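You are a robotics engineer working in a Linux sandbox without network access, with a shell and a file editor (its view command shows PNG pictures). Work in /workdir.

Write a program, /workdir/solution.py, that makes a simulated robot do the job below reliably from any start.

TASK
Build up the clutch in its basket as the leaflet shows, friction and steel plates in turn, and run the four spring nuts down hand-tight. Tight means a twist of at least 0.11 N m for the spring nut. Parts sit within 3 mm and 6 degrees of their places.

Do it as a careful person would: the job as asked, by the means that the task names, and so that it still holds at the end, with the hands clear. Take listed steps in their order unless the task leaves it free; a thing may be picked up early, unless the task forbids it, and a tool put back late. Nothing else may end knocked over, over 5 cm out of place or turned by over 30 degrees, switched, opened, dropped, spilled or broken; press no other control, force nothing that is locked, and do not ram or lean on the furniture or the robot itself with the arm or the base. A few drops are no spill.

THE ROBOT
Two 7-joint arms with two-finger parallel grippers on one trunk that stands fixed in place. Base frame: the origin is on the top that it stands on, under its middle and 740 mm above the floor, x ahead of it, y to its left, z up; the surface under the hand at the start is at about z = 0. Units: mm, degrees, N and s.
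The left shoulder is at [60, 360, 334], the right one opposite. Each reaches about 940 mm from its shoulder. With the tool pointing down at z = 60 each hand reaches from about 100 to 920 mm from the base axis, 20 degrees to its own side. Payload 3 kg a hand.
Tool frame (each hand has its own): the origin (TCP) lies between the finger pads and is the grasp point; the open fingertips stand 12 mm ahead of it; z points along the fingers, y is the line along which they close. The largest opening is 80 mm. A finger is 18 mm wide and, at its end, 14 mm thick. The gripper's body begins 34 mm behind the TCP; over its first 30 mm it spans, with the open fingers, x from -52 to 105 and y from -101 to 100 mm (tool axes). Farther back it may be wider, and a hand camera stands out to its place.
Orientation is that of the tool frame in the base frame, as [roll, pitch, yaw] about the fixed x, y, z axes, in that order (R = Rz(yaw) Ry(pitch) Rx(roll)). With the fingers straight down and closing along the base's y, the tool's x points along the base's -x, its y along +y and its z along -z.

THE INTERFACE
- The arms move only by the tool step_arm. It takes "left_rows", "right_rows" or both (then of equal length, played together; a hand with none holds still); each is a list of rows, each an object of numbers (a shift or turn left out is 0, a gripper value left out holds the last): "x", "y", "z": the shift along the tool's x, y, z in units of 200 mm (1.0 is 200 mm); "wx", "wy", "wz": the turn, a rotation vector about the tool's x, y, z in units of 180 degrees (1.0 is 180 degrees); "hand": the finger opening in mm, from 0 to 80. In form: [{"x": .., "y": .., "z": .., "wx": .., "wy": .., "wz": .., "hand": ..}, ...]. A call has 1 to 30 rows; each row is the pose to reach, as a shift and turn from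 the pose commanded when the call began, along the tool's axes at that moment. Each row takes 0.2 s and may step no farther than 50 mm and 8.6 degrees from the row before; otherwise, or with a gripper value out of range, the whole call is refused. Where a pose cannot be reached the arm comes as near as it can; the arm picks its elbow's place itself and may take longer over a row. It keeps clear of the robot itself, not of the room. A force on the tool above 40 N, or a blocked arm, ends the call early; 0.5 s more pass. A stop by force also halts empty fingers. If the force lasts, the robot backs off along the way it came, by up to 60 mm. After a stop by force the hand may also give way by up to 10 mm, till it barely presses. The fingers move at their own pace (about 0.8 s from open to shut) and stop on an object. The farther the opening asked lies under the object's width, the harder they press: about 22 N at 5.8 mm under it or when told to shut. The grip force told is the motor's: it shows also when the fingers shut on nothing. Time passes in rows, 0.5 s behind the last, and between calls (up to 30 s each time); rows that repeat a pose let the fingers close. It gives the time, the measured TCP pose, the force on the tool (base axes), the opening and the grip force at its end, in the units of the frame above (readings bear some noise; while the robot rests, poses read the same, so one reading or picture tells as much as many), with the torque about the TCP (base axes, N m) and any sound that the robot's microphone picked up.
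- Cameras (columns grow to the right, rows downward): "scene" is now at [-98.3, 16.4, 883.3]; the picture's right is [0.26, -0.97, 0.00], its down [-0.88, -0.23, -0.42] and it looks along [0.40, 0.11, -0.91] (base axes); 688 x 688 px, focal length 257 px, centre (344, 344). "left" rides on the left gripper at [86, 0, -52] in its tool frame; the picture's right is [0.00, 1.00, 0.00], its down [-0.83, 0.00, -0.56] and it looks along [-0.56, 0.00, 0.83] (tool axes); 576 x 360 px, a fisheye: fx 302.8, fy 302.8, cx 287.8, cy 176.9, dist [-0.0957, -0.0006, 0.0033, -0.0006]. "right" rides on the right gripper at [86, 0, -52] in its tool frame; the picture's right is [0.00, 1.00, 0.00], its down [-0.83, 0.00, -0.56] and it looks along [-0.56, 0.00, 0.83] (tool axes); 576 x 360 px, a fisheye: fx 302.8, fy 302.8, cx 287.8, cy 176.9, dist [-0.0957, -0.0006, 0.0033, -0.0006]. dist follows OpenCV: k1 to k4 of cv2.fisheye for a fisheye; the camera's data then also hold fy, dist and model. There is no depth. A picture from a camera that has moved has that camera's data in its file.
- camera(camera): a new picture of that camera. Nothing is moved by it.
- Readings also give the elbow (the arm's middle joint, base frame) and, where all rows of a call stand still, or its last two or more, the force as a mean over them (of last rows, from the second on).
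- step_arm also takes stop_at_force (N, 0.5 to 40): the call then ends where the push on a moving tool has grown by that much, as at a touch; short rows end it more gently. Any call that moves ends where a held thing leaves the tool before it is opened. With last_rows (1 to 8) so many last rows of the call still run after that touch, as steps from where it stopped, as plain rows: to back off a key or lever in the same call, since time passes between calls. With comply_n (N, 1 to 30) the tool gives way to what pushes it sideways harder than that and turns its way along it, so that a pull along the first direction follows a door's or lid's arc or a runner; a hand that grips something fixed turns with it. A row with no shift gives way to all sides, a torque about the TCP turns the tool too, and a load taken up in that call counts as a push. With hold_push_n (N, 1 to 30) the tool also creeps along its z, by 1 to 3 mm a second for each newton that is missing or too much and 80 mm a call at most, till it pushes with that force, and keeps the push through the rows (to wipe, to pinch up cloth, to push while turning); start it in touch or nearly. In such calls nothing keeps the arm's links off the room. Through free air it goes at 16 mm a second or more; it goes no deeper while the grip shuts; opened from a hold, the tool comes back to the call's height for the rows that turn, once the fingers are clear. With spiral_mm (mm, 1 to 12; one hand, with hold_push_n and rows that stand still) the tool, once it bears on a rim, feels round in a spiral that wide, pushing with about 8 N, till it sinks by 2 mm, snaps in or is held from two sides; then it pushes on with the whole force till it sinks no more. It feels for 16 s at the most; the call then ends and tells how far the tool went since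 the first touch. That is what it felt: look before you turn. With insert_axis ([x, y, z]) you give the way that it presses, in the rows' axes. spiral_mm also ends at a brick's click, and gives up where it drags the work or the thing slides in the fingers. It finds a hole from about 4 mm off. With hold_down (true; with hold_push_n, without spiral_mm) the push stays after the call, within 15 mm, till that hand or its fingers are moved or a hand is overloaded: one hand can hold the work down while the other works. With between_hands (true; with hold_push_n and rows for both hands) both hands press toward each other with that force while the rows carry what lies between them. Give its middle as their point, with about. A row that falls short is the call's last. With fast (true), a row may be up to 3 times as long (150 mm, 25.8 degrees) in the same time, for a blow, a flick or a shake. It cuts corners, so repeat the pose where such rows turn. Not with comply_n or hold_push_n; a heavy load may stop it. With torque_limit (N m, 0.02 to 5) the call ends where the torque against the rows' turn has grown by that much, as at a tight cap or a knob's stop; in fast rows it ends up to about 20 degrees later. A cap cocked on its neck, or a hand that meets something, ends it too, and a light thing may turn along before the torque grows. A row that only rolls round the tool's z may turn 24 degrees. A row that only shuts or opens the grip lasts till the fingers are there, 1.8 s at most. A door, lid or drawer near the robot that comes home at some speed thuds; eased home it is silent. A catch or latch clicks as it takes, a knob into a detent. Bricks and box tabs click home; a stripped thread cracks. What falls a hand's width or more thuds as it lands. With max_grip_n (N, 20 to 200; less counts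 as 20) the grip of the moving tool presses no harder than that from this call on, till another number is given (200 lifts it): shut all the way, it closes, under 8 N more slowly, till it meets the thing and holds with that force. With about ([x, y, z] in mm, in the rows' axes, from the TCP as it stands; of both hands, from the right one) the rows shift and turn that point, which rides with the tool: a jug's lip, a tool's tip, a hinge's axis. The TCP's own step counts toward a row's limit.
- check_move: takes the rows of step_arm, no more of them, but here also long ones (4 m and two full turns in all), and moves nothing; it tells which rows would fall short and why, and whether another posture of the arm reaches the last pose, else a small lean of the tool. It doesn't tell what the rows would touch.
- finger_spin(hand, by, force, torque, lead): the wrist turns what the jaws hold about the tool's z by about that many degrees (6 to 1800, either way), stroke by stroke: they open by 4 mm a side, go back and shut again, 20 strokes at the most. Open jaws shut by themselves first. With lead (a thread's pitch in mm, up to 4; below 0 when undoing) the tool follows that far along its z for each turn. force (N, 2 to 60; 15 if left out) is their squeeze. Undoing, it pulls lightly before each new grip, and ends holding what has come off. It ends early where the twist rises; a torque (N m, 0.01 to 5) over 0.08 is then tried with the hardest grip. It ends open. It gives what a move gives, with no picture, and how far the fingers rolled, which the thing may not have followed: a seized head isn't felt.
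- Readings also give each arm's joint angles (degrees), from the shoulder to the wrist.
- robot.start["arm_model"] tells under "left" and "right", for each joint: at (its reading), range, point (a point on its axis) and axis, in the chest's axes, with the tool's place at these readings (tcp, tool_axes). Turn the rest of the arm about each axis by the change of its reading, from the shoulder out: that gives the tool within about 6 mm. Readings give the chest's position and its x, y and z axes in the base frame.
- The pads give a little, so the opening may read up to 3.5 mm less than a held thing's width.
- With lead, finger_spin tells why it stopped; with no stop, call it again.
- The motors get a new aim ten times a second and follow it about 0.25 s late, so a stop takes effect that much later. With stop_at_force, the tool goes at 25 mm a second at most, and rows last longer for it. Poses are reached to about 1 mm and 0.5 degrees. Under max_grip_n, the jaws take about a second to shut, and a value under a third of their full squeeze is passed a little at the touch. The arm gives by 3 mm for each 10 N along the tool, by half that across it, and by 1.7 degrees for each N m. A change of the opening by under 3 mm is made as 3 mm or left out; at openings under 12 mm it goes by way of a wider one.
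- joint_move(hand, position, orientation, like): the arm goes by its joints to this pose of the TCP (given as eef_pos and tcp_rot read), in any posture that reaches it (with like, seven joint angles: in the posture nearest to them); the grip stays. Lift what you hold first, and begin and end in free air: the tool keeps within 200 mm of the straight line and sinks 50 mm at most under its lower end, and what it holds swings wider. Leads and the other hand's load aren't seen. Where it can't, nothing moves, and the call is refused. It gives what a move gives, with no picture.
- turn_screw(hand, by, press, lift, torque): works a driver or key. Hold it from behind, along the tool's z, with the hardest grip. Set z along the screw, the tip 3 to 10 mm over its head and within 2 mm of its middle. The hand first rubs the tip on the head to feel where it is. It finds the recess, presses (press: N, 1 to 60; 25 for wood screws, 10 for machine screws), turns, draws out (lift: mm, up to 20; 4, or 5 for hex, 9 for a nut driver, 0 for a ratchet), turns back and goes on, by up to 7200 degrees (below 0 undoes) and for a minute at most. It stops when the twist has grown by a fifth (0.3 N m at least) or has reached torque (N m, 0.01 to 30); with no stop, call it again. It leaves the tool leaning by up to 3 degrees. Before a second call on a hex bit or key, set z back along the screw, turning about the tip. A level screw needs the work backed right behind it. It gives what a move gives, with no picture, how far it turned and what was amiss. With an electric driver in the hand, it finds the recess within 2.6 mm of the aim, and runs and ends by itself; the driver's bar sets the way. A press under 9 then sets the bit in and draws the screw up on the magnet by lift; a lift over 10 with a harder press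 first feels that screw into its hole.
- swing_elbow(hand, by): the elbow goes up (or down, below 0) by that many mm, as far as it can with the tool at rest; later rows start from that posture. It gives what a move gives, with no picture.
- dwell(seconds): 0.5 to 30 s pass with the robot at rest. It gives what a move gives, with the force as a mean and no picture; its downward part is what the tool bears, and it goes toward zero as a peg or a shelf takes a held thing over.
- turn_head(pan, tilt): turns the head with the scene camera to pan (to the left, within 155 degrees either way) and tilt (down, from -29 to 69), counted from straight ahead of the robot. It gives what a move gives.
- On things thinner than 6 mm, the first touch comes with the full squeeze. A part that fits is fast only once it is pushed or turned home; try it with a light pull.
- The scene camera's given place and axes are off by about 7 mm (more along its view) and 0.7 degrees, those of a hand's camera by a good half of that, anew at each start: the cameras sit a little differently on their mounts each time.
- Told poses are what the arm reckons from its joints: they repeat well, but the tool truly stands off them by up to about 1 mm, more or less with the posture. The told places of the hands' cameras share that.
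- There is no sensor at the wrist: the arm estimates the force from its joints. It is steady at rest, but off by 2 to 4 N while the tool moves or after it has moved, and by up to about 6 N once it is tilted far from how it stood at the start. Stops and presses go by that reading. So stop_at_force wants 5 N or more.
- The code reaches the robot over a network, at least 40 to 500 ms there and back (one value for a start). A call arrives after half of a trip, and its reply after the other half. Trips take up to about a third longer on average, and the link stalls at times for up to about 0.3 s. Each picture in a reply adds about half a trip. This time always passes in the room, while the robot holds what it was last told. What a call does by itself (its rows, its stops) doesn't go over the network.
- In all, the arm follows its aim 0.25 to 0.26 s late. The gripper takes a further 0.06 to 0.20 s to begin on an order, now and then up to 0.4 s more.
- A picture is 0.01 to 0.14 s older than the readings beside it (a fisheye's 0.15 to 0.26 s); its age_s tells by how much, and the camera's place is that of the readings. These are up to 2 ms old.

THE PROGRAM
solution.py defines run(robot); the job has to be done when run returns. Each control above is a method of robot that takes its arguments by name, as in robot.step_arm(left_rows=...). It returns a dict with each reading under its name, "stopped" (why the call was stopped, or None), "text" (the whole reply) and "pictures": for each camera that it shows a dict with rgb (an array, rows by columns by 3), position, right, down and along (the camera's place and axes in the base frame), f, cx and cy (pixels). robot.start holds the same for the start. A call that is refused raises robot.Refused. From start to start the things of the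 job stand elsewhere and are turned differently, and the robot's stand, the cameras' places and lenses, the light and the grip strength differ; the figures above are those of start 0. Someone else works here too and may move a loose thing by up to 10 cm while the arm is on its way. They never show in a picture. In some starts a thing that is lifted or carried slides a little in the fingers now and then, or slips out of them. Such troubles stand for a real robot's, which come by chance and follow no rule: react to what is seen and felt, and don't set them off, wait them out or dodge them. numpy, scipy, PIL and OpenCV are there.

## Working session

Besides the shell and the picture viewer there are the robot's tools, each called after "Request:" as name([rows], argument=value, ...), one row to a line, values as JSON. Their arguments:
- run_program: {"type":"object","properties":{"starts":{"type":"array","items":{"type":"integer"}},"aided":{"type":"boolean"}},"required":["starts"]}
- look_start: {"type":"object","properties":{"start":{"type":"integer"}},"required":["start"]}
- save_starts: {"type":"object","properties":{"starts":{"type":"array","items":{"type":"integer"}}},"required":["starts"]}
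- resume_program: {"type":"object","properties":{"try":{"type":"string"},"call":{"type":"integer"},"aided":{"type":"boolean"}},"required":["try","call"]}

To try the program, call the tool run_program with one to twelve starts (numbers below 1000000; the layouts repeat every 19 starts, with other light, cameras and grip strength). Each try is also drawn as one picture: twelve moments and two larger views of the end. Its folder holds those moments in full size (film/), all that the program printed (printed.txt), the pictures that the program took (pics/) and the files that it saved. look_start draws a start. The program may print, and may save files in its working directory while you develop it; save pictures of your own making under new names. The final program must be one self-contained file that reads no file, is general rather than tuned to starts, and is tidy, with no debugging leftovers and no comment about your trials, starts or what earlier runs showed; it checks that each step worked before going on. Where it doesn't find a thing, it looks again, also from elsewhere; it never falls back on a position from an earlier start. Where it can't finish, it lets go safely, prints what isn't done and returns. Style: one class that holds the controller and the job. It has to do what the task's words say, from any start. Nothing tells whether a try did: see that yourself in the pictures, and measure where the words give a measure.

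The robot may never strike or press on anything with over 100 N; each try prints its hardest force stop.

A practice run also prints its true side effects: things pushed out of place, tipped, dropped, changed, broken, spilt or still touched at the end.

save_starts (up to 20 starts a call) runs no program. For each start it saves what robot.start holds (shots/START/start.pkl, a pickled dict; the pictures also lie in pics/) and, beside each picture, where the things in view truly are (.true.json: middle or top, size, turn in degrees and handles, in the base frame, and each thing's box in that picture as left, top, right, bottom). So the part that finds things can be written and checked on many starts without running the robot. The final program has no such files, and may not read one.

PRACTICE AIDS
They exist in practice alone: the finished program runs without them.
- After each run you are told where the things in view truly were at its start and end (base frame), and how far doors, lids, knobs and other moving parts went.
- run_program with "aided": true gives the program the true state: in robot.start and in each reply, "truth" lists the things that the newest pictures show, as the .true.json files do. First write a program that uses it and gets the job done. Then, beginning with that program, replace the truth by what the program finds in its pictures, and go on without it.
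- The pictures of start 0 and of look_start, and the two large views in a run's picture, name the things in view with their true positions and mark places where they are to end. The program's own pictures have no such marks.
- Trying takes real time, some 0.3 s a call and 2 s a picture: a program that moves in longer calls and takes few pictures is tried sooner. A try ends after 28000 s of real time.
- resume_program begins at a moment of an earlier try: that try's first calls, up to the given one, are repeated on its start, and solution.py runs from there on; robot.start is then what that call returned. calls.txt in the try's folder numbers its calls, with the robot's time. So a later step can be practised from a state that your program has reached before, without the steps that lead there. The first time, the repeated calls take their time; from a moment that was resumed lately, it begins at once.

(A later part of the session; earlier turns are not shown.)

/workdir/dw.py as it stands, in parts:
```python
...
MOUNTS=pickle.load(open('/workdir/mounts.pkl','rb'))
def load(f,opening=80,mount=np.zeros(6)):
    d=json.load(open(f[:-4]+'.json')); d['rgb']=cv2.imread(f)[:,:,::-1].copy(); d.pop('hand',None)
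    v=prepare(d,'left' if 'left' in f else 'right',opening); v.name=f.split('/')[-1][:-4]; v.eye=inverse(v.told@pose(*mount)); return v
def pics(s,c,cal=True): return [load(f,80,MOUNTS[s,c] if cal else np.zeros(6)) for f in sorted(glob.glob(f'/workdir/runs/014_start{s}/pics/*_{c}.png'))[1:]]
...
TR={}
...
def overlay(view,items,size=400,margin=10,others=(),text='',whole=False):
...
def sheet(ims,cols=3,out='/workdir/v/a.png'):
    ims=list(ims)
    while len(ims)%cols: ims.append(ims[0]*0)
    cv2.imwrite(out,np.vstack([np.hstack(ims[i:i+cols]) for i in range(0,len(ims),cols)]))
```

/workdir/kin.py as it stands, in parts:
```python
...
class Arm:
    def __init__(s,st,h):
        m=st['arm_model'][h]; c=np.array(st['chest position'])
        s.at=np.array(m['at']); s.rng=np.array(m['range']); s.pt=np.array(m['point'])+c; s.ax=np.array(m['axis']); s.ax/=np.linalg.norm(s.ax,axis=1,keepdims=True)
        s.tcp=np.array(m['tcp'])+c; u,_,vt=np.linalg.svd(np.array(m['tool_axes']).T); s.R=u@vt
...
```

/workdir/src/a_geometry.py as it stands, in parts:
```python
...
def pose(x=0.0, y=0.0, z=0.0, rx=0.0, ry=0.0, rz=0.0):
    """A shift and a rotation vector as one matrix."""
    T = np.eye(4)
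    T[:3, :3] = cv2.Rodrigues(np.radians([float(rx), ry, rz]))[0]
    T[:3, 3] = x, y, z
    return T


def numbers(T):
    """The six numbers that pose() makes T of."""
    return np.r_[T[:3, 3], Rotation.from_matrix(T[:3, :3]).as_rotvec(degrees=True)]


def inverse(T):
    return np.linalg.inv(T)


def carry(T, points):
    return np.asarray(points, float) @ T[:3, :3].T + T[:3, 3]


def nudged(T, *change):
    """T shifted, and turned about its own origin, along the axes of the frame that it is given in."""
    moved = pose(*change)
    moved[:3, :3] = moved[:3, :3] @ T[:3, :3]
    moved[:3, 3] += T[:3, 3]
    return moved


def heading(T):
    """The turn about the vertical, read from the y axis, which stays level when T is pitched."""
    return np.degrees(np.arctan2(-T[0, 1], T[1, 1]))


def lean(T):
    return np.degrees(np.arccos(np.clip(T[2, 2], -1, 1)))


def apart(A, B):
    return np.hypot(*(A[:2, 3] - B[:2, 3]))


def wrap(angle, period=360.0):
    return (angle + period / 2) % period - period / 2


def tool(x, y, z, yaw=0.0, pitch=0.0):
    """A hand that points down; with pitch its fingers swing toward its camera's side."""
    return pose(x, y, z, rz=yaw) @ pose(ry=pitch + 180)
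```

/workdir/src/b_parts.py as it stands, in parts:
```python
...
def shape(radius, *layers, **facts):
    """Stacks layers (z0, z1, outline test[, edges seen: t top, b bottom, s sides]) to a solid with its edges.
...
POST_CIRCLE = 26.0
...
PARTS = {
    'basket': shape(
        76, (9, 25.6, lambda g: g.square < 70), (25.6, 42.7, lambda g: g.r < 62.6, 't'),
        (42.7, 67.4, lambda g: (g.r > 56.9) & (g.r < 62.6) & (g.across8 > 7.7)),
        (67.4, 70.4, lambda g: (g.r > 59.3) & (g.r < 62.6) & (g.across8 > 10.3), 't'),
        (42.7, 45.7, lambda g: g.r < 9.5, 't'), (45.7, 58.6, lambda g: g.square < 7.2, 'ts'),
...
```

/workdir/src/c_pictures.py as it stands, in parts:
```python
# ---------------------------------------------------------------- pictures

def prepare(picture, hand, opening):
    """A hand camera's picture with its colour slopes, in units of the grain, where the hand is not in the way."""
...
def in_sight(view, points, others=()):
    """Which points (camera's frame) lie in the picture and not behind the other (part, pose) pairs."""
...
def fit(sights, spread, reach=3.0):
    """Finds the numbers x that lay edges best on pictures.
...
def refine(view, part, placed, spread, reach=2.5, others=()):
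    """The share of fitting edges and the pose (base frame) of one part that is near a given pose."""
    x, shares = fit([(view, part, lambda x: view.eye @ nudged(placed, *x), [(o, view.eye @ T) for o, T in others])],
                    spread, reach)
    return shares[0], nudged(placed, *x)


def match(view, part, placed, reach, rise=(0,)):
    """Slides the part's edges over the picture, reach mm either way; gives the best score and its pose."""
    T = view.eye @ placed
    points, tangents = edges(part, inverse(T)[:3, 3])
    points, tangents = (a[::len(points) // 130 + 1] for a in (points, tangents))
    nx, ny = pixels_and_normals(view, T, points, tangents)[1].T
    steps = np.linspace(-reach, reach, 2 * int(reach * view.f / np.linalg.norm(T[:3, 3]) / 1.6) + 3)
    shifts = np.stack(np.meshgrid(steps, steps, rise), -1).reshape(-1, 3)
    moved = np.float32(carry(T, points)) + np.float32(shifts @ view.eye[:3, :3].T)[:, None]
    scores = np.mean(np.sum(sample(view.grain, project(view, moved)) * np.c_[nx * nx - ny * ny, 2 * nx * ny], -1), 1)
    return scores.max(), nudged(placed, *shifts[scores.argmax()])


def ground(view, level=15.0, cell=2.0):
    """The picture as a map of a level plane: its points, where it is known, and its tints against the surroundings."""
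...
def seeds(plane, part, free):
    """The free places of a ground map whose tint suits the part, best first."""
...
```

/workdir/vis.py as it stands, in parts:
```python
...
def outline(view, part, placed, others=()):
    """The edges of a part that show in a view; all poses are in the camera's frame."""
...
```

View /workdir/v/a.png

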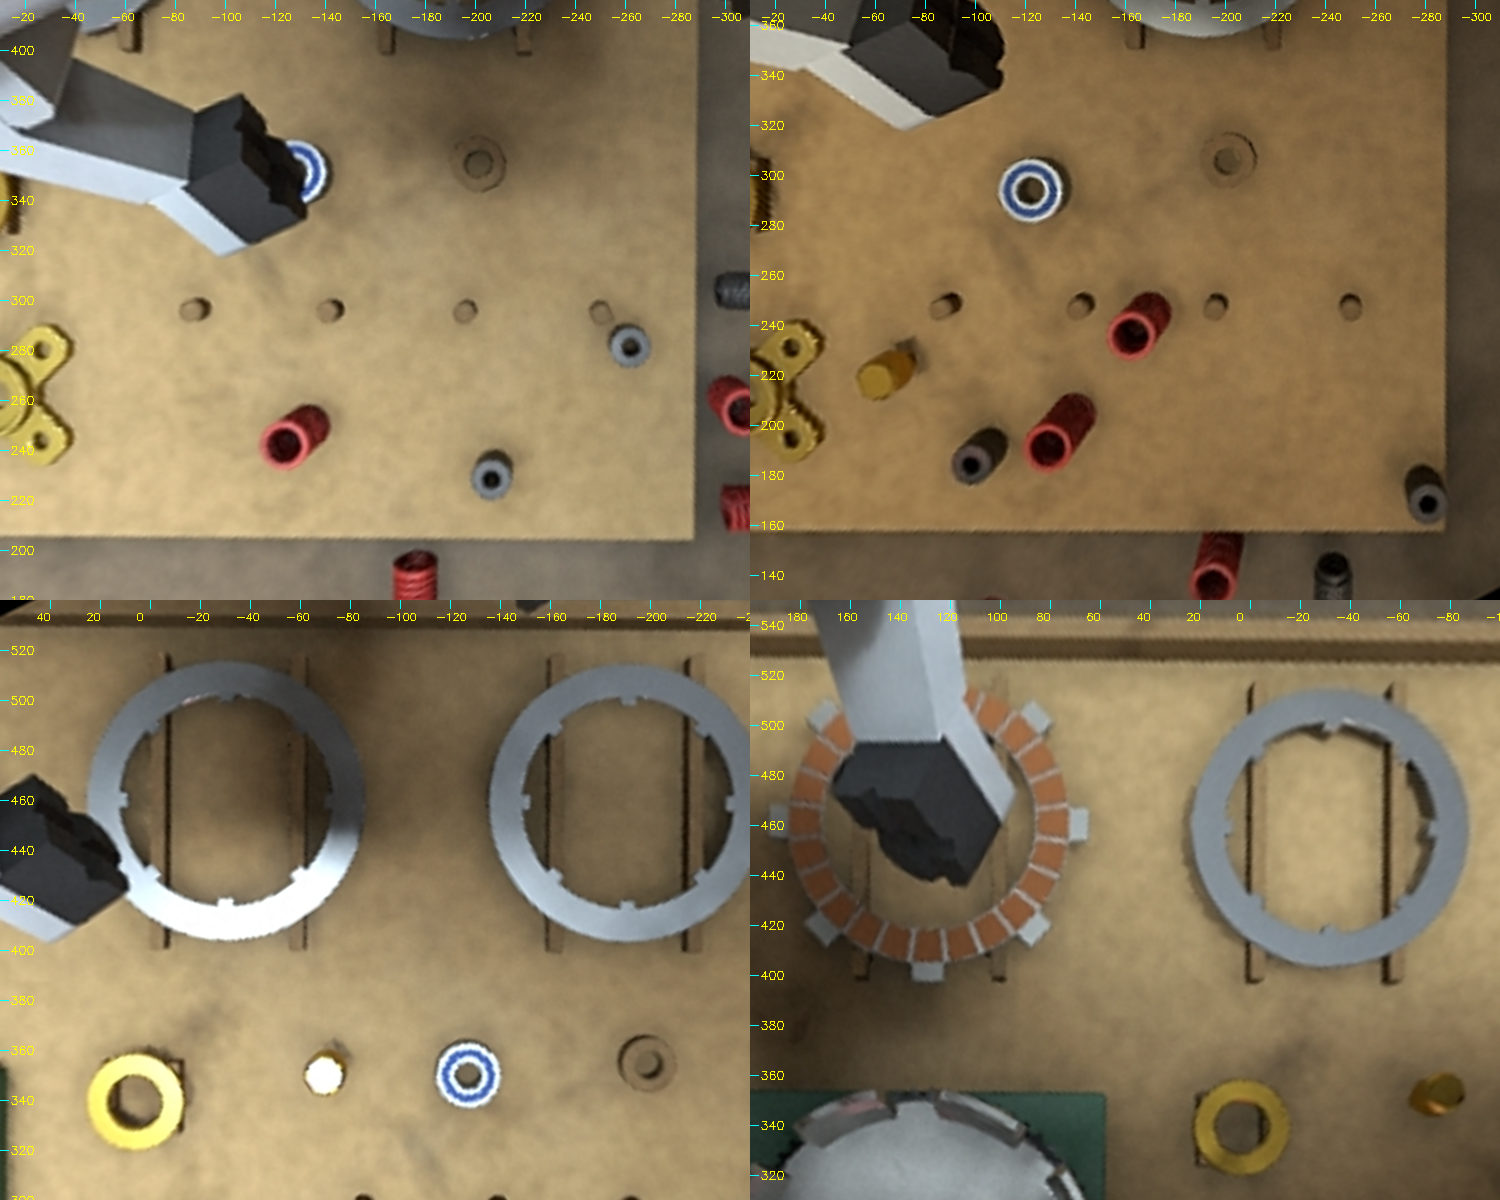

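View /workdir/v/b.png

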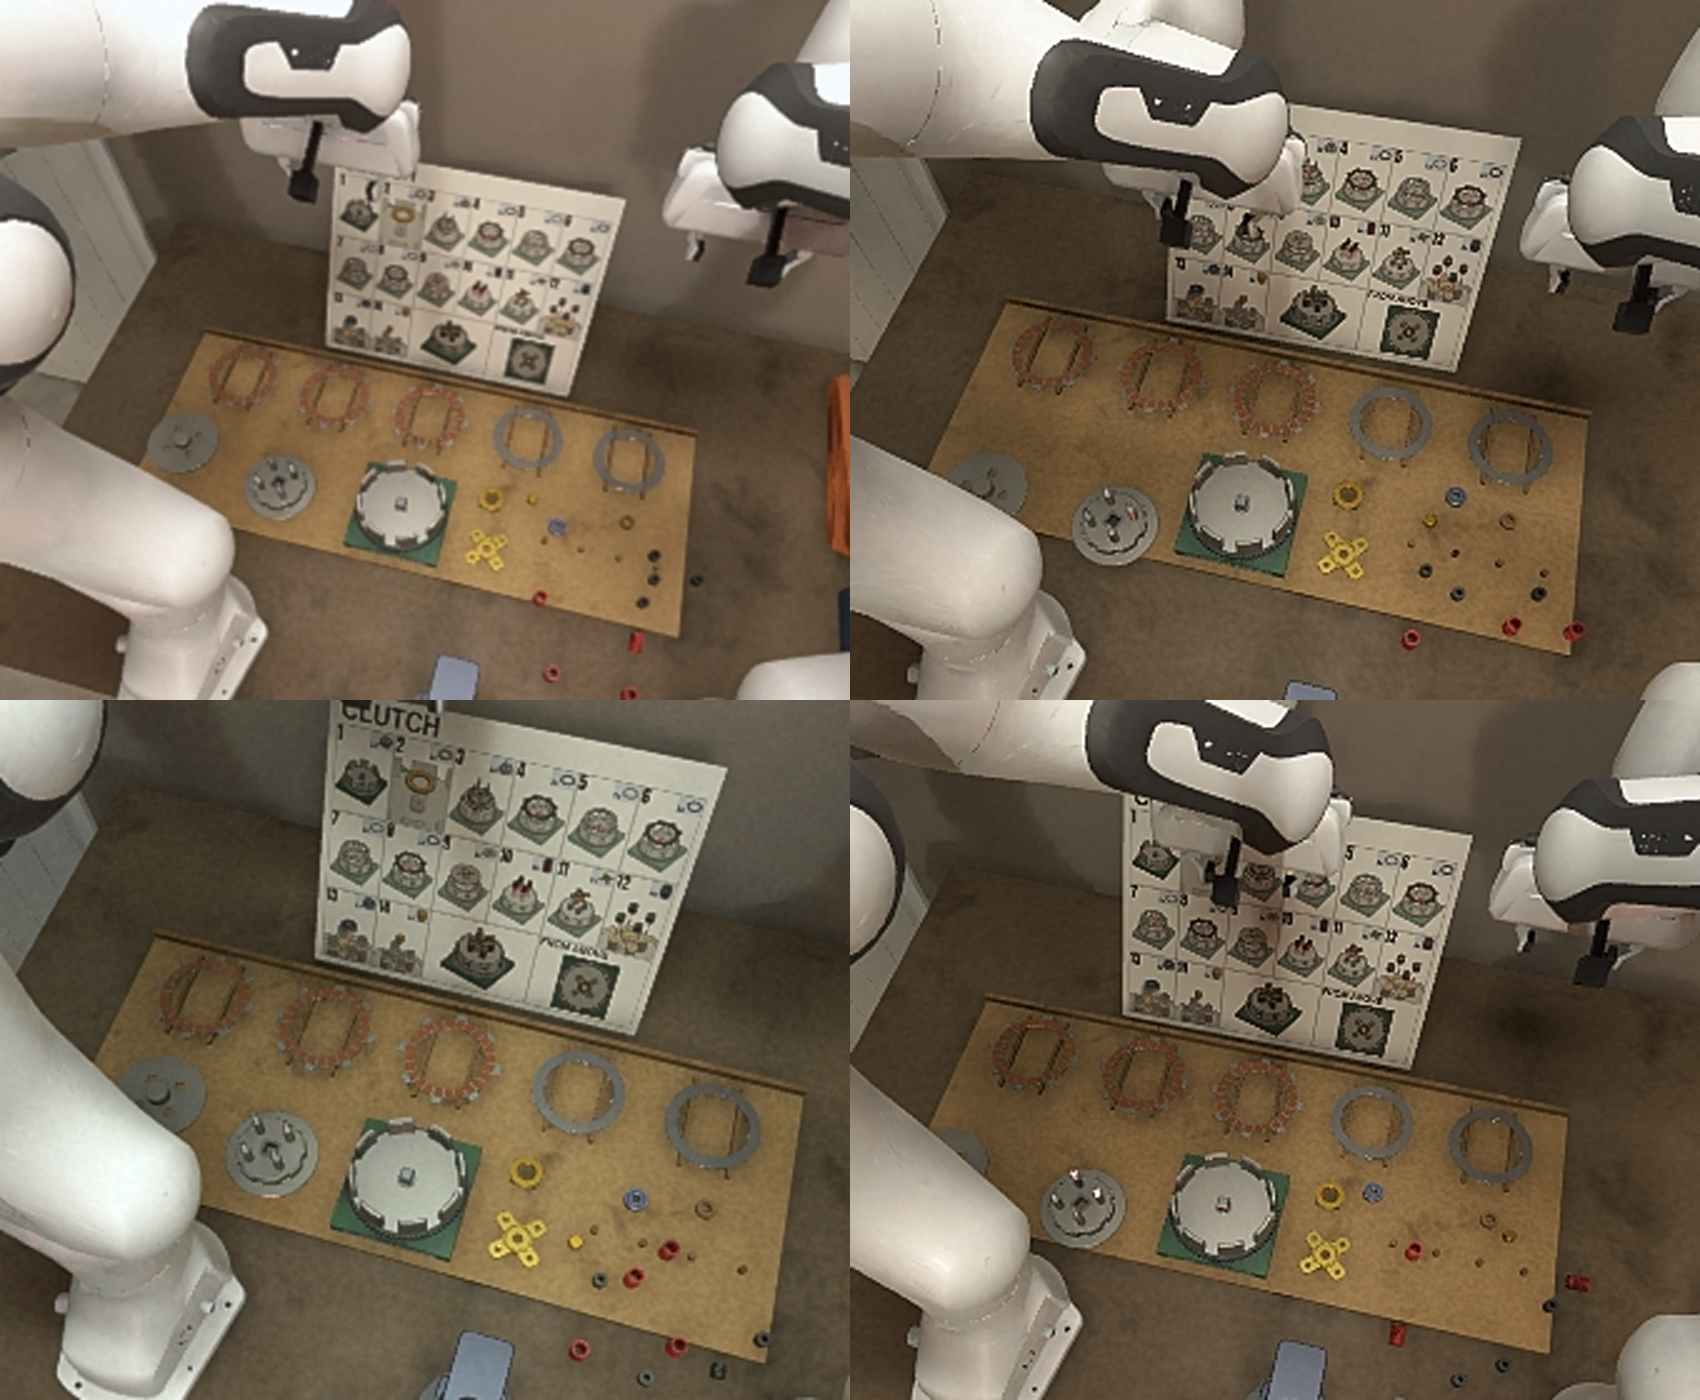

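```bash
cd /workdir && cat > src/d_room.py <<'EOF'
# ---------------------------------------------------------------- the hand, the board and the leaflet's steps

def block(x0, x1, y0, y1, z0, z1, spacing):
    """Points on the faces of a box."""
    sides = [np.linspace(a, b, int((b - a) / spacing) + 2) for a, b in ((x0, x1), (y0, y1), (z0, z1))]
    grid = np.stack(np.meshgrid(*sides), -1)
    shell = np.ones(grid.shape[:3], bool)
    shell[1:-1, 1:-1, 1:-1] = False
    return grid[shell]


def hand_points(opening):
    finger = FINGER + [0, opening / 2, 0]
    return np.vstack([PALM, finger, finger * [1, -1, 1]])


def paint(heights, outline, top):
    """Raises a height map (1 mm cells) to top within the convex hull of some points."""
    hull = cv2.convexHull(np.int32(np.rint(outline[:, 1::-1] - MAP_CORNER[::-1])))
    column, row, width, height = cv2.boundingRect(np.clip(hull, 0, np.array(heights.shape[::-1], np.int32) - 1))
    inside = cv2.fillConvexPoly(np.zeros((height, width), np.uint8), np.int32(hull - [column, row]), 1)
    window = heights[row:row + height, column:column + width]
    np.maximum(window, inside * np.float32(top), out=window)


def height_at(heights, points):
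    cells = np.clip(np.rint(points[..., :2] - MAP_CORNER).astype(int), 0, np.array(heights.shape) - 1)
    return heights[cells[..., 0], cells[..., 1]]


def room(heights, placed, points):
    """How far the points of a placed body could sink before they touch the height map."""
    points = carry(placed, points)
    return np.min(points[:, 2] - height_at(heights, points))


def widened(heights, margin):
    return cv2.dilate(heights, cv2.getStructuringElement(cv2.MORPH_ELLIPSE if margin < 6 else 0, (2 * margin + 1,) * 2))


def circle(x, y, radius):
    angles = np.linspace(0, 2 * np.pi, 32, endpoint=False)
    return np.c_[x + radius * np.cos(angles), y + radius * np.sin(angles), 0 * angles]


TIP = 12.0
CAMERA = pose(86, 0, -51.6) @ pose(ry=-34.22) @ pose(rz=90)
FINGER_PROFILE = [(-1, 13), (14, 13), (-1, -8), (36, -34), (8, -34)]
FINGER = np.vstack([block(-9, 9, 0, 13.5, -5, TIP, 2.5), block(-10, 10, 2, 23, -19, -5, 4),
                    block(-11, 11, 8, 34, -34, -19, 4)])
PALM = np.vstack([block(-30, 30, -102, 102, -100, -32, 7), block(-52, -30, -22, 22, -85, -44, 7),
                  block(30, 105, -24, 24, -90, -50, 7), block(-55, 55, -55, 55, -270, -100, 14)])
MAP_CORNER, MAP_SIZE = np.array([-150, -750]), (950, 1550)

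# The work board as seen from the basket's axis: boxes (x0, x1, y0, y1, top) and posts (x, y, radius, top).
BOARD, RACK = 9.0, 16.0
RACKS = [(178, y) for y in (-320, -160, 0, 160, 320)]
BOXES = ([(-81, 260, -420, 420, BOARD), (245, 261, -420, 420, 20)]
         + [(x - 60, x + 60, y + side - 3, y + side + 3, RACK) for x, y in RACKS for side in (-27, 27)]
         + [(43, 73, y - 2, y + 2, RACK) for y in (-139, -111)]
         + [(272 + rise * 0.38, 500, -250, 270, rise + 10) for rise in range(0, 330, 10)])
POSTS = [(13, y, 4.5, 17.2) for y in (-215, -270, -325, -380)] + [(73, -330, 11.5, 17.2)]
SPARE_PLACES = [(x, y) for x in (95, 150) for y in range(-360, 361, 40)]

# How each part is held from above: height of the fingertips over its foot, how much higher they may go, the
# width gripped, the opening on the way there (a smaller one grips from inside) and the hand's turn against the basket.
GRIPS = {kind: Record(tips=tips, slack=slack, width=width, opening=opening, turn=turn)
         for kind, tips, slack, width, opening, turn in [
             ('washer', -1.5, 2.2, 38, 52, 0), ('hub', 27, 0, 62.7, 78, 45), ('pressure plate', 6, 4, 26.4, 42, 0),
             ('friction plate', -3.5, 4.2, 57, 42, 0), ('steel plate', -3.5, 4.2, 51.7, 37, 0),
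             ('spring', 14.5, 3, 17.3, 31, 45), ('lifter', 0.8, 0.5, 70, 80, 45), ('nut', 8.5, 1.5, 16, 29, 45),
             ('bearing', 4.6, 0.5, 26, 39, 0), ('pin', 9.2, 2, 16, 29, 0)]}

# The leaflet's steps: the part, the part that locates it, its place on that, the height of its foot when seated,
# and the height that the foot has to clear on the way in.
STUDS = [circle(0, 0, POST_CIRCLE)[i, :2] for i in (4, 20, 12, 28)]
STEPS = [Record(kind=kind, on=on, place=place, foot=foot, entry=entry) for kind, on, place, foot, entry in [
    ('washer', 'basket', (0, 0), 42.7, 61), ('hub', 'basket', (0, 0), 45.7, 71),
    ('friction plate', 'basket', (0, 0), 49.3, 73), ('steel plate', 'hub', (0, 0), 52.4, 73),
    ('friction plate', 'basket', (0, 0), 54.3, 73), ('steel plate', 'hub', (0, 0), 57.4, 73),
    ('friction plate', 'basket', (0, 0), 59.3, 73), ('pressure plate', 'hub', (0, 0), 62.3, 104),
    *[('spring', 'hub', stud, 66.3, 104) for stud in STUDS], ('lifter', 'hub', (0, 0), 90.0, 104),
    *[('nut', 'hub', stud, 92.0, 104) for stud in STUDS],
    ('bearing', 'lifter', (0, 0), 92.0, 104), ('pin', 'bearing', (0, 0), 93.2, 104)]]
DRUM_TOP = 61.5
NUT_TORQUE, THREAD_PITCH = 0.2, 1.0

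# Where a hand looks from: distance and bearing from its arm's base, height, the hand's turn and its pitch.
LOOKOUTS = {'right': [(330, 25, 170, 0, 40), (330, 72, 170, 0, 40), (560, 62, 190, 0, 34), (480, 35, 170, 0, 34)],
            'left': [(350, 22, 170, 0, 40), (420, -12, 170, 0, 34)]}
MORE_LOOKOUTS = {'right': [(310, 50, 120, 0, 30), (400, 10, 150, 0, 20), (420, 50, 140, 0, 25), (340, 90, 150, 0, 30),
                           (600, 45, 200, 0, 10), (520, 80, 190, 0, 25), (330, -5, 190, 0, 30)],
                 'left': [(340, -25, 170, 0, 35), (500, 5, 190, 0, 15), (330, 45, 170, 0, 30), (340, -60, 190, 0, 30)]}
PARKS = {'right': (400, -13, 350, 13, 0), 'left': (416, 35, 400, -35, 0)}


EOF
cat > src/e_job.py <<'EOF'
class ClutchJob:
    """The controller of both arms and the job: find each part, fetch it, fit it and check that it sits."""

    def __init__(self, robot):
        self.robot, self.state = robot, robot.start
        self.aim = {hand: self.told(hand) for hand in PARKS}
        self.base = {hand: np.add(robot.start['arm_model'][hand]['point'][0], robot.start['chest position'])
                     for hand in PARKS}
        self.mount = {hand: np.eye(4) for hand in PARKS}
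        self.parked = set()
        self.site = None
        self.floor = np.zeros(MAP_SIZE, np.float32)
        self.loose = []
        self.fitted = []
        self.load = None

    # ------------------------------------------------------------ moving

    def told(self, hand):
        T = pose(*self.state[f'{hand}_eef_pos'])
        T[:3, :3] = Rotation.from_euler('xyz', self.state[f'{hand}_tcp_rot'], degrees=True).as_matrix()
        return T

    def width(self, hand):
        return self.state[f'{hand}_grip_width']

    def rows(self, hand, path, **extra):
        changes = [numbers(inverse(self.aim[hand]) @ T) / np.repeat([200, 180], 3) for T in path]
        return {f'{hand}_rows': [dict(zip(('x', 'y', 'z', 'wx', 'wy', 'wz'), c.tolist()), **extra) for c in changes]}

    def move(self, hand, *goals, pace=40.0, opening=None, rest=0, **options):
        """Goes straight from goal to goal, pace mm a row; tells whether the hand got through."""
        path = []
        for first, last in zip([self.aim[hand], *goals], goals):
            change = numbers(inverse(first) @ last)
            count = int(max(np.linalg.norm(change[:3]) / pace, np.linalg.norm(change[3:]) / 8)) + 1
            path += [first @ pose(*change * (i + 1) / count) for i in range(count)]
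        path += path[-1:] * rest
        extra = {} if opening is None else {'hand': float(np.clip(opening, 0, 80))}
        self.parked.discard(hand)
        for i in range(0, len(path), 30):
            self.state = self.robot.step_arm(**self.rows(hand, path[i:i + 30], **extra), **options)
            self.aim[hand] = path[i:i + 30][-1]
            if self.state['stopped'] or any('out of reach' in key for key in self.state):
                if self.state['stopped'] or np.abs(numbers(inverse(self.aim[hand]) @ self.told(hand))).max() > 2.5:
                    self.aim[hand] = self.told(hand)
                    return False
        return True

    def rise(self, hand, by, **options):
        return self.move(hand, nudged(self.aim[hand], 0, 0, by), **options)

    def set_fingers(self, hand, opening):
        self.move(hand, self.aim[hand], opening=opening)

    def around(self, hand, T):
        """A pose as distance and bearing from the arm's base, height, turn against that bearing, and pitch."""
        x, y = T[:2, 3] - self.base[hand][:2]
        bearing, fingers = np.degrees(np.arctan2(y, x)), (pose(rz=-heading(T)) @ T)[:3, 2]
        return np.array([np.hypot(x, y), bearing, T[2, 3], wrap(heading(T) - bearing - 45) + 45,
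                         np.degrees(np.arctan2(-fingers[0], -fingers[2]))])

    def from_around(self, hand, distance, bearing, z, turn, pitch):
        x, y = self.base[hand][:2] + distance * pose(rz=bearing)[:2, 0]
        return tool(x, y, z, bearing + turn, pitch)

    def arc(self, hand, first, last, pace):
        """Poses from one to the other that swing round the arm's base and keep the wrist within its range."""
        a, b = self.around(hand, first), self.around(hand, last)
        change = np.abs(b - a)
        length = np.linalg.norm([change[0], np.radians(change[1]) * max(a[0], b[0]), change[2]])
        count = int(max(length, 5 * np.hypot(b[1] + b[3] - a[1] - a[3], change[4])) / pace) + 1
        return [self.from_around(hand, *p) for p in np.linspace(a, b, count + 1)[1:-1]] + [last]

    def travel(self, hand, goal, opening=None, ignore=None):
        """Goes up, over to above the goal and down to it, no higher than the things on the way demand."""
        heights = widened(self.heights(ignore), 12)
        body = np.vstack([hand_points(w) for w in (self.width(hand), opening or self.width(hand))])
        if self.load is not None:
            body = np.vstack([body, carry(self.load.held, PARTS[self.load.kind].points)])
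        path = [self.aim[hand], *self.arc(hand, self.aim[hand], goal, 32)]
        need = np.array([np.clip(12 - room(heights, T, body), 0, 200) for T in path])
        index = np.arange(len(path))
        need = np.maximum(need, np.maximum(need[np.maximum(index - 1, 0)], need[np.minimum(index + 1, index[-1])]))
        lifts = np.max(need - 14 * abs(index[:, None] - index), axis=1)
        path = [nudged(T, 0, 0, lift) for T, lift in zip(path, lifts)]
        if lifts[0] > 10 and not self.move(hand, path[0], pace=25):
            return False
        return self.move(hand, *path[1:], path[-1], goal, opening=opening, rest=1)

    def can_reach(self, hand, *goals):
        path = []
        for first, last in zip([self.aim[hand], *goals], goals):
            path += self.arc(hand, first, last, 220)
        try:
            return 'every row is in reach' in self.robot.check_move(**self.rows(hand, path[-30:]))['text']
        except self.robot.Refused:
            return False

    def park(self, hand):
        if hand not in self.parked:
            self.travel(hand, self.from_around(hand, *PARKS[hand]))
            self.parked.add(hand)

    def make_way(self, hand):
        self.park('left' if hand == 'right' else 'right')

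    # ------------------------------------------------------------ what is where

    def set_site(self, basket):
        """Fixes the frame of the basket's axis at table height, and with it the map of the board."""
        self.site = pose(*basket[:2, 3], rz=wrap(heading(basket), 90))
        self.fitted = [Record(kind='basket', pose=pose(z=PARTS['basket'].height / 2))]
        self.floor[:] = 0
        for x0, x1, y0, y1, top in BOXES:
            paint(self.floor, carry(self.site, block(x0, x1, y0, y1, 0, 0, 1000)), top)
        for x, y, radius, top in POSTS:
            paint(self.floor, carry(self.site, circle(x, y, radius)), top)
        paint(self.floor, carry(self.site, block(-70, 70, -70, 70, 0, 0, 1000)), 26)
        paint(self.floor, carry(self.site, circle(0, 0, 69)), 43)
        paint(self.floor, carry(self.site, circle(0, 0, 63)), PARTS['basket'].height)
        paint(self.floor, circle(0, 0, 52), 900)
        paint(self.floor, block(-150, 800, -750, -468, 0, 0, 2000), 140)

    def heights(self, ignore=None):
        """The height map of the board with all that stands on it."""
        heights = self.floor.copy()
        things = [(t.kind, t.pose) for t in self.loose if t is not ignore]
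        for kind, T in things + [(t.kind, self.site @ t.pose) for t in self.fitted[1:]]:
            points = carry(T, PARTS[kind].points)
            for top in np.unique(np.ceil(points[:, 2])) if PARTS[kind].radius > 30 else [points[:, 2].max()]:
                paint(heights, points[points[:, 2] > top - 1] if PARTS[kind].radius > 30 else points, top)
        return heights

    def rests_on(self, part, T):
        """The height of the part's lowest point and of what lies under it."""
        points = carry(T, part.points)
        under = height_at(self.floor, points if part.radius > 15 else T[:3, 3] + circle(0, 0, 2.5))
        return points[:, 2].min(), np.unique(under)

    # ------------------------------------------------------------ seeing

    def look(self, hand):
        view = prepare(self.robot.camera(camera=hand)['pictures'][hand], hand, self.width(hand))
        view.eye, view.tool = inverse(view.told @ self.mount[hand]), self.told(hand)
        return view

    def look_from(self, hand, lookout):
        self.make_way(hand)
        self.travel(hand, self.from_around(hand, *lookout), opening=80)
        return self.look(hand)

    def find_basket(self, views):
        part, found = PARTS['basket'], []
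        for view in views:
            plane = ground(view, level=25)
            for (x, y, _), _ in list(zip(*seeds(plane, part, plane.known)))[:2]:
                guesses = [pose(x, y, part.height / 2, rz=yaw) for yaw in range(-20, 21, 5)]
                _, T = max((match(view, part, T, 24, (-12, -4, 4, 12), 2.6) for T in guesses), key=lambda m: m[0])
                share, T = refine(view, part, T, (5, 5, 5, 0.5, 0.5, 3), 5)
                found.append((share * self.visible(view, part, T), T))
        share, T = max(found, key=lambda f: f[0], default=(0, None))
        return T if share > 0.25 else None

    def visible(self, view, part, T):
        return np.mean(in_sight(view, carry(view.eye @ T, part.points)))

    def calibrate(self, hand):
        """Finds how the camera sits on the hand, from pictures of the basket all round."""
        distance, bearing = self.around(hand, self.site)[:2]
        distance = max(distance, 350)
        views = [self.look_from(hand, (distance, bearing, *rest))
                 for rest in ((135, 0, 30), (130, -80, 0), (120, 45, 0), (145, 160, 0))]
        return self.solve_mount(hand, views)

    def solve_mount(self, hand, views):
        part, basket = PARTS['basket'], self.site @ self.fitted[0].pose
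        matrix, vector = [], []
        for view in views:
            view.eye = inverse(view.told)
            seen = refine(view, part, match(view, part, basket, 24, range(-16, 17, 4), 3)[1], (4, 4, 4, 1, 1, 2), 5)[1]
            matrix.append(np.c_[-view.told[:3, :3], np.eye(3)[:, :2]])
            vector.append(seen[:3, 3] - basket[:3, 3])
        first = np.linalg.lstsq(np.vstack(matrix), np.concatenate(vector), rcond=None)[0]
        mount, basket = pose(*first[:3]), nudged(basket, *first[3:])
        for reach in (7, 3):
            sights = [(view, part, lambda x, view=view, i=i: inverse(view.told @ pose(*x[10 + 6 * i:16 + 6 * i]) @ mount @ pose(*x[:6]))
                       @ nudged(basket, *x[6:9], 0, 0, x[9]), ()) for i, view in enumerate(views)]
            x, shares = fit(sights, [3] * 3 + [0.5] * 3 + [2, 2, 0.5, 2] + ([0.35] * 3 + [0.1] * 3) * len(views), reach)
            mount, basket = mount @ pose(*x[:6]), nudged(basket, *x[6:9], 0, 0, x[9])
        if shares.min() < 0.3:
            return False
        self.mount[hand] = mount
        if hand == 'right':
            self.set_site(basket)
        return True

    def locate(self, view, kind, point, reach):
        """The likeliest way in which a part of this kind lies near the line of sight to a point."""
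        part, camera, tries = PARTS[kind], inverse(view.eye)[:3, 3], []
        ways = [pose(rz=yaw) for yaw in np.arange(0, max(part.period, 1), 280 / part.radius)]
        if part.height > 1.5 * part.radius:
            ways += [pose(rz=yaw) @ pose(ry=90) for yaw in range(0, 180 if kind == 'spring' else 360, 20)]
        near = height_at(self.floor, np.vstack([circle(*point[:2], r) for r in np.arange(0, part.radius + 15, 3)]))
        for level in np.intersect1d(near, [0, BOARD, RACK][:2 + (part.radius > 15)]):
            for way in ways:
                z = level + (part.height / 2 if lean(way) < 45 else part.radius)
                there = camera + (point - camera) * (z - camera[2]) / (point[2] - camera[2])
                score, T = match(view, part, pose(*there) @ way, reach)
                tries.append((score - 0.3 * self.misfit(part, T), T))
        found = []
        for _, T in sorted(tries, key=lambda t: -t[0])[:4]:
            share, T = refine(view, part, T, (2, 2, 0.3, 0.3, 0.3, 6))
            found.append(Record(kind=kind, pose=T, share=share - 0.2 * self.misfit(part, T),
                                range=np.linalg.norm(T[:3, 3] - camera)))
        return max(found, key=lambda thing: thing.share, default=None)

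    def misfit(self, part, T):
        """0 where the part rests on the board's map as it should, up to 1 where it floats or sinks in."""
        points = carry(T, part.points)
        foot, inner = points[:, 2].min(), T[:3, 3] + 0.75 * (points - T[:3, 3])
        under = height_at(self.floor, points if part.radius > 15 else T[:3, 3] + circle(0, 0, 3)).max()
        return float(under < foot - 3 or np.mean(height_at(self.floor, inner) > foot + 3) > 0.04)

    def notice(self, view, wanted=None):
        """Brings the list of loose things up to date with a picture."""
        camera = inverse(view.eye)[:3, 3]
        for thing in list(self.loose):
            part, distance = PARTS[thing.kind], np.linalg.norm(thing.pose[:3, 3] - camera)
            if thing is wanted or distance < 0.8 * thing.range and self.clear_view(view, thing):
                found = self.locate(view, thing.kind, thing.pose[:3, 3], 6)
                if found is not None and found.share > 0.4:
                    vars(thing).update(vars(found))
                else:
                    self.loose.remove(thing)
        plane = None
        for kind, part in PARTS.items():
            if sum(t.kind == kind for t in self.loose) < sum(s.kind == kind for s in STEPS[len(self.fitted) - 1:]):
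                plane = plane or ground(view)
                for point in seeds(plane, part, self.free(plane.points))[0][:7]:
                    found = self.free(point) and self.locate(view, kind, point, 8)
                    if found and found.share > 0.45 and self.visible(view, part, found.pose) > 0.7 and self.free(found.pose[:3, 3]):
                        self.loose.append(found)

    def clear_view(self, view, thing):
        """Whether the thing, if it is still there, shows well in the picture."""
        others = [(PARTS[t.kind], view.eye @ t.pose) for t in self.loose if t is not thing and apart(t.pose, thing.pose) < 120]
        others.append((PARTS['basket'], view.eye @ self.site @ self.fitted[0].pose))
        sight = thing.pose[:3, 3] - inverse(view.eye)[:3, 3]
        points = carry(view.eye @ thing.pose, PARTS[thing.kind].points)
        return -sight[2] > 0.55 * np.linalg.norm(sight) and np.mean(in_sight(view, points, others)) > 0.9

    def free(self, points):
        """Which places of the work area no known thing takes up."""
        free = (height_at(self.floor, points) < 22) & (points[..., 0] > 0) & (points[..., 1] < 660)
        taken = [(t.pose[:2, 3], 0.9 * PARTS[t.kind].radius + 4) for t in self.loose]
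        for middle, radius in taken + [(base[:2], 92) for base in self.base.values()] + [((0, 0), 75)]:
            free &= np.linalg.norm(points[..., :2] - middle, axis=-1) > radius
        return free


EOF
python - <<'EOF'
s=open('/workdir/src/c_pictures.py').read()
s=s.replace("def match(view, part, placed, reach, rise=(0,)):","def match(view, part, placed, reach, rise=(0,), stride=1.6):").replace("np.linalg.norm(T[:3, 3]) / 1.6)","np.linalg.norm(T[:3, 3]) / stride)")
open('/workdir/src/c_pictures.py','w').write(s)
EOF
cat > mk.sh <<'EOF'
cd /workdir; cat src/a_geometry.py src/b_parts.py src/c_pictures.py src/d_room.py src/e_job.py src/f_*.py > clutch.py
EOF
touch src/f_work.py; sh mk.sh
cat > u4.py <<'EOF'
from dw import *
def job_for(s):
    st=pickle.load(open(f'shots/{s%19}/start.pkl','rb')); return ClutchJob(Record(start=st))
if __name__=='__main__':
  ims=[]
  for s in map(int,sys.argv[1:]):
    j=job_for(s); R=pics(s,'right',False); L=pics(s,'left',False); t=time.process_time()
    T=j.find_basket(R[2:4]); print(s,'basket',numbers(T),'%.1f'%(time.process_time()-t)); j.set_site(T)
    for h,V in (('right',R[4:]),('left',L[2:])):
        ok=j.solve_mount(h,V); print(h,ok,numbers(j.mount[h])-MOUNTS[s,h],numbers(j.site),'%.1f'%(time.process_time()-t))
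    for v in R[:4]+L[:2]:
        v.eye=inverse(v.told@j.mount[v.hand]); j.notice(v)
    print('%.1f s'%(time.process_time()-t))
    for th in j.loose:
        c=[(np.linalg.norm(p-th.pose[:3,3]),p,y) for n,p,y,_ in TR[s] if n==th.kind]; d,p,y=min(c,key=lambda a:a[0]) if c else (999,0,0)
        per=PARTS[th.kind].period
        if d>1.6 or th.share<0.6 or lean(th.pose)>20: print('   %-15s'%th.kind,th.pose[:3,3],'lean %.0f axis %s share %.2f range %.0f'%(lean(th.pose),th.pose[:2,2],th.share,th.range),'err %.1f'%d,('%.1f'%wrap(heading(th.pose)-y,per)) if per else '')
    print({k:sum(t.kind==k for t in j.loose) for k in PARTS})
    ims+=[overlay(v,[(PARTS[t.kind],t.pose) for t in j.loose],800,whole=True) for v in R[:2]]
  sheet(ims,2)
EOF
python u4.py 6 7 11
```

```text
6 basket [283.01 128.6   31.76  -0.07   0.16   0.05] 0.5
right True [ 0.04  0.02 -0.03  0.   -0.01  0.03] [281.05 129.87   0.     0.     0.    -0.33] 1.7
left True [-0.02 -0.09  0.13 -0.01  0.01 -0.04] [281.05 129.87   0.     0.     0.    -0.33] 2.8
13.5 s
   lifter          [259.91  -4.47  13.42] lean 0 axis [-0. -0.] share 0.57 range 348 err 0.8 -0.3
   nut             [ 159.92 -112.03    7.38] lean 0 axis [-0. -0.] share 0.54 range 264 err 32.0 
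   nut             [ 208.4  -133.86   16.39] lean 0 axis [ 0. -0.] share 0.69 range 295 err 54.1 
   nut             [180.46 -87.8    8.04] lean 90 axis [0.01 1.  ] share 0.41 range 263 err 0.6 
   steel plate     [ 458.42 -189.58   17.39] lean 0 axis [-0.  0.] share 0.85 range 263 err 1.7 -0.1
   nut             [  75.28 -247.77    7.44] lean 0 axis [-0. -0.] share 0.66 range 321 err 191.6 
   pressure plate  [459.01 -30.72  23.56] lean 0 axis [0. 0.] share 0.46 range 256 err 575.5 35.7
   washer          [339.21   5.52  17.2 ] lean 0 axis [-0.  0.] share 0.60 range 282 err 1.2 
   steel plate     [229.9  310.63   9.79] lean 0 axis [ 0. -0.] share 0.65 range 319 err 411.1 -0.2
{'basket': 0, 'hub': 0, 'pressure plate': 1, 'friction plate': 0, 'steel plate': 2, 'lifter': 1, 'washer': 1, 'bearing': 1, 'spring': 4, 'pin': 0, 'nut': 4}
7 basket [231.85 131.82  44.33  -0.43  -0.47  -0.04] 0.5
right True [-0.07 -0.06  0.09 -0.    0.03 -0.01] [232.76 129.74   0.     0.     0.    -0.18] 1.6
left True [ 0.    0.01 -0.04 -0.   -0.   -0.  ] [232.76 129.74   0.     0.     0.    -0.18] 2.8
10.8 s
   lifter          [211.17  -5.36  13.24] lean 0 axis [-0. -0.] share 0.47 range 260 err 1.4 -0.5
   washer          [290.45   4.64  17.25] lean 0 axis [-0. -0.] share 0.56 range 269 err 0.9 
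   spring          [ 141.58 -196.15   11.98] lean 0 axis [ 0. -0.] share 0.56 range 311 err 1.6 
   nut             [ 187.52 -102.61   16.43] lean 0 axis [-0.  0.] share 0.64 range 243 err 112.2 
   nut             [ 130.08 -243.27    7.46] lean 0 axis [ 0. -0.] share 0.65 range 318 err 78.7 
   nut             [ 172.87 -279.81   16.36] lean 0 axis [-0.  0.] share 0.68 range 289 err 131.8 
   pressure plate  [410.79 -30.68  23.34] lean 0 axis [-0.  0.] share 0.48 range 243 err 503.3 3.9
   pin             [221.9  -66.78  17.88] lean 0 axis [0. 0.] share 0.54 range 310 err 0.9 
   steel plate     [230.37 293.71   9.72] lean 0 axis [ 0. -0.] share 0.61 range 344 err 370.3 0.3
{'basket': 0, 'hub': 0, 'pressure plate': 1, 'friction plate': 0, 'steel plate': 2, 'lifter': 1, 'washer': 1, 'bearing': 1, 'spring': 4, 'pin': 1, 'nut': 4}
11 basket [284.09 125.13  28.87  -0.49  -0.24   0.03] 0.5
right True [ 0.04  0.03 -0.06  0.   -0.01  0.03] [281.17 129.7    0.     0.     0.    -0.47] 1.6
left True [ 0.06 -0.02  0.02 -0.   -0.02  0.03] [281.17 129.7    0.     0.     0.    -0.47] 2.8
11.8 s
   spring          [ 179.54 -173.87    8.83] lean 90 axis [ 1.   -0.01] share 0.49 range 307 err 1.3 
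   nut             [ 230.81 -206.94   16.36] lean 0 axis [ 0. -0.] share 0.75 range 274 err 124.3 
   nut             [ 282.43 -261.33   16.4 ] lean 0 axis [0. 0.] share 0.72 range 260 err 51.2 
   nut             [ 119.59 -242.02    7.45] lean 0 axis [0. 0.] share 0.69 range 337 err 195.5 
   spring          [ 212.5  -314.97    8.9 ] lean 90 axis [-0.01  1.  ] share 0.56 range 361 err 1.5 
   pin             [353.1  -71.1   17.93] lean 0 axis [ 0. -0.] share 0.42 range 259 err 0.2 
   nut             [ 301.42 -309.      8.  ] lean 90 axis [-0.18  0.98] share 0.49 range 384 err 3.3 
   pressure plate  [459.32 -31.33  23.77] lean 0 axis [-0.  0.] share 0.46 range 258 err 562.0 33.6
   bearing         [ 350.18 -126.98   13.14] lean 0 axis [-0. -0.] share 0.55 range 263 err 1.2 
   steel plate     [254.09 294.8    9.33] lean 1 axis [-0.01 -0.01] share 0.62 range 326 err 384.7 1.8
   steel plate     [252.09 490.8   11.02] lean 1 axis [ 0.01 -0.  ] share 0.48 range 270 err 560.8 5.8
{'basket': 0, 'hub': 0, 'pressure plate': 1, 'friction plate': 0, 'steel plate': 3, 'lifter': 1, 'washer': 1, 'bearing': 1, 'spring': 4, 'pin': 1, 'nut': 4}
```

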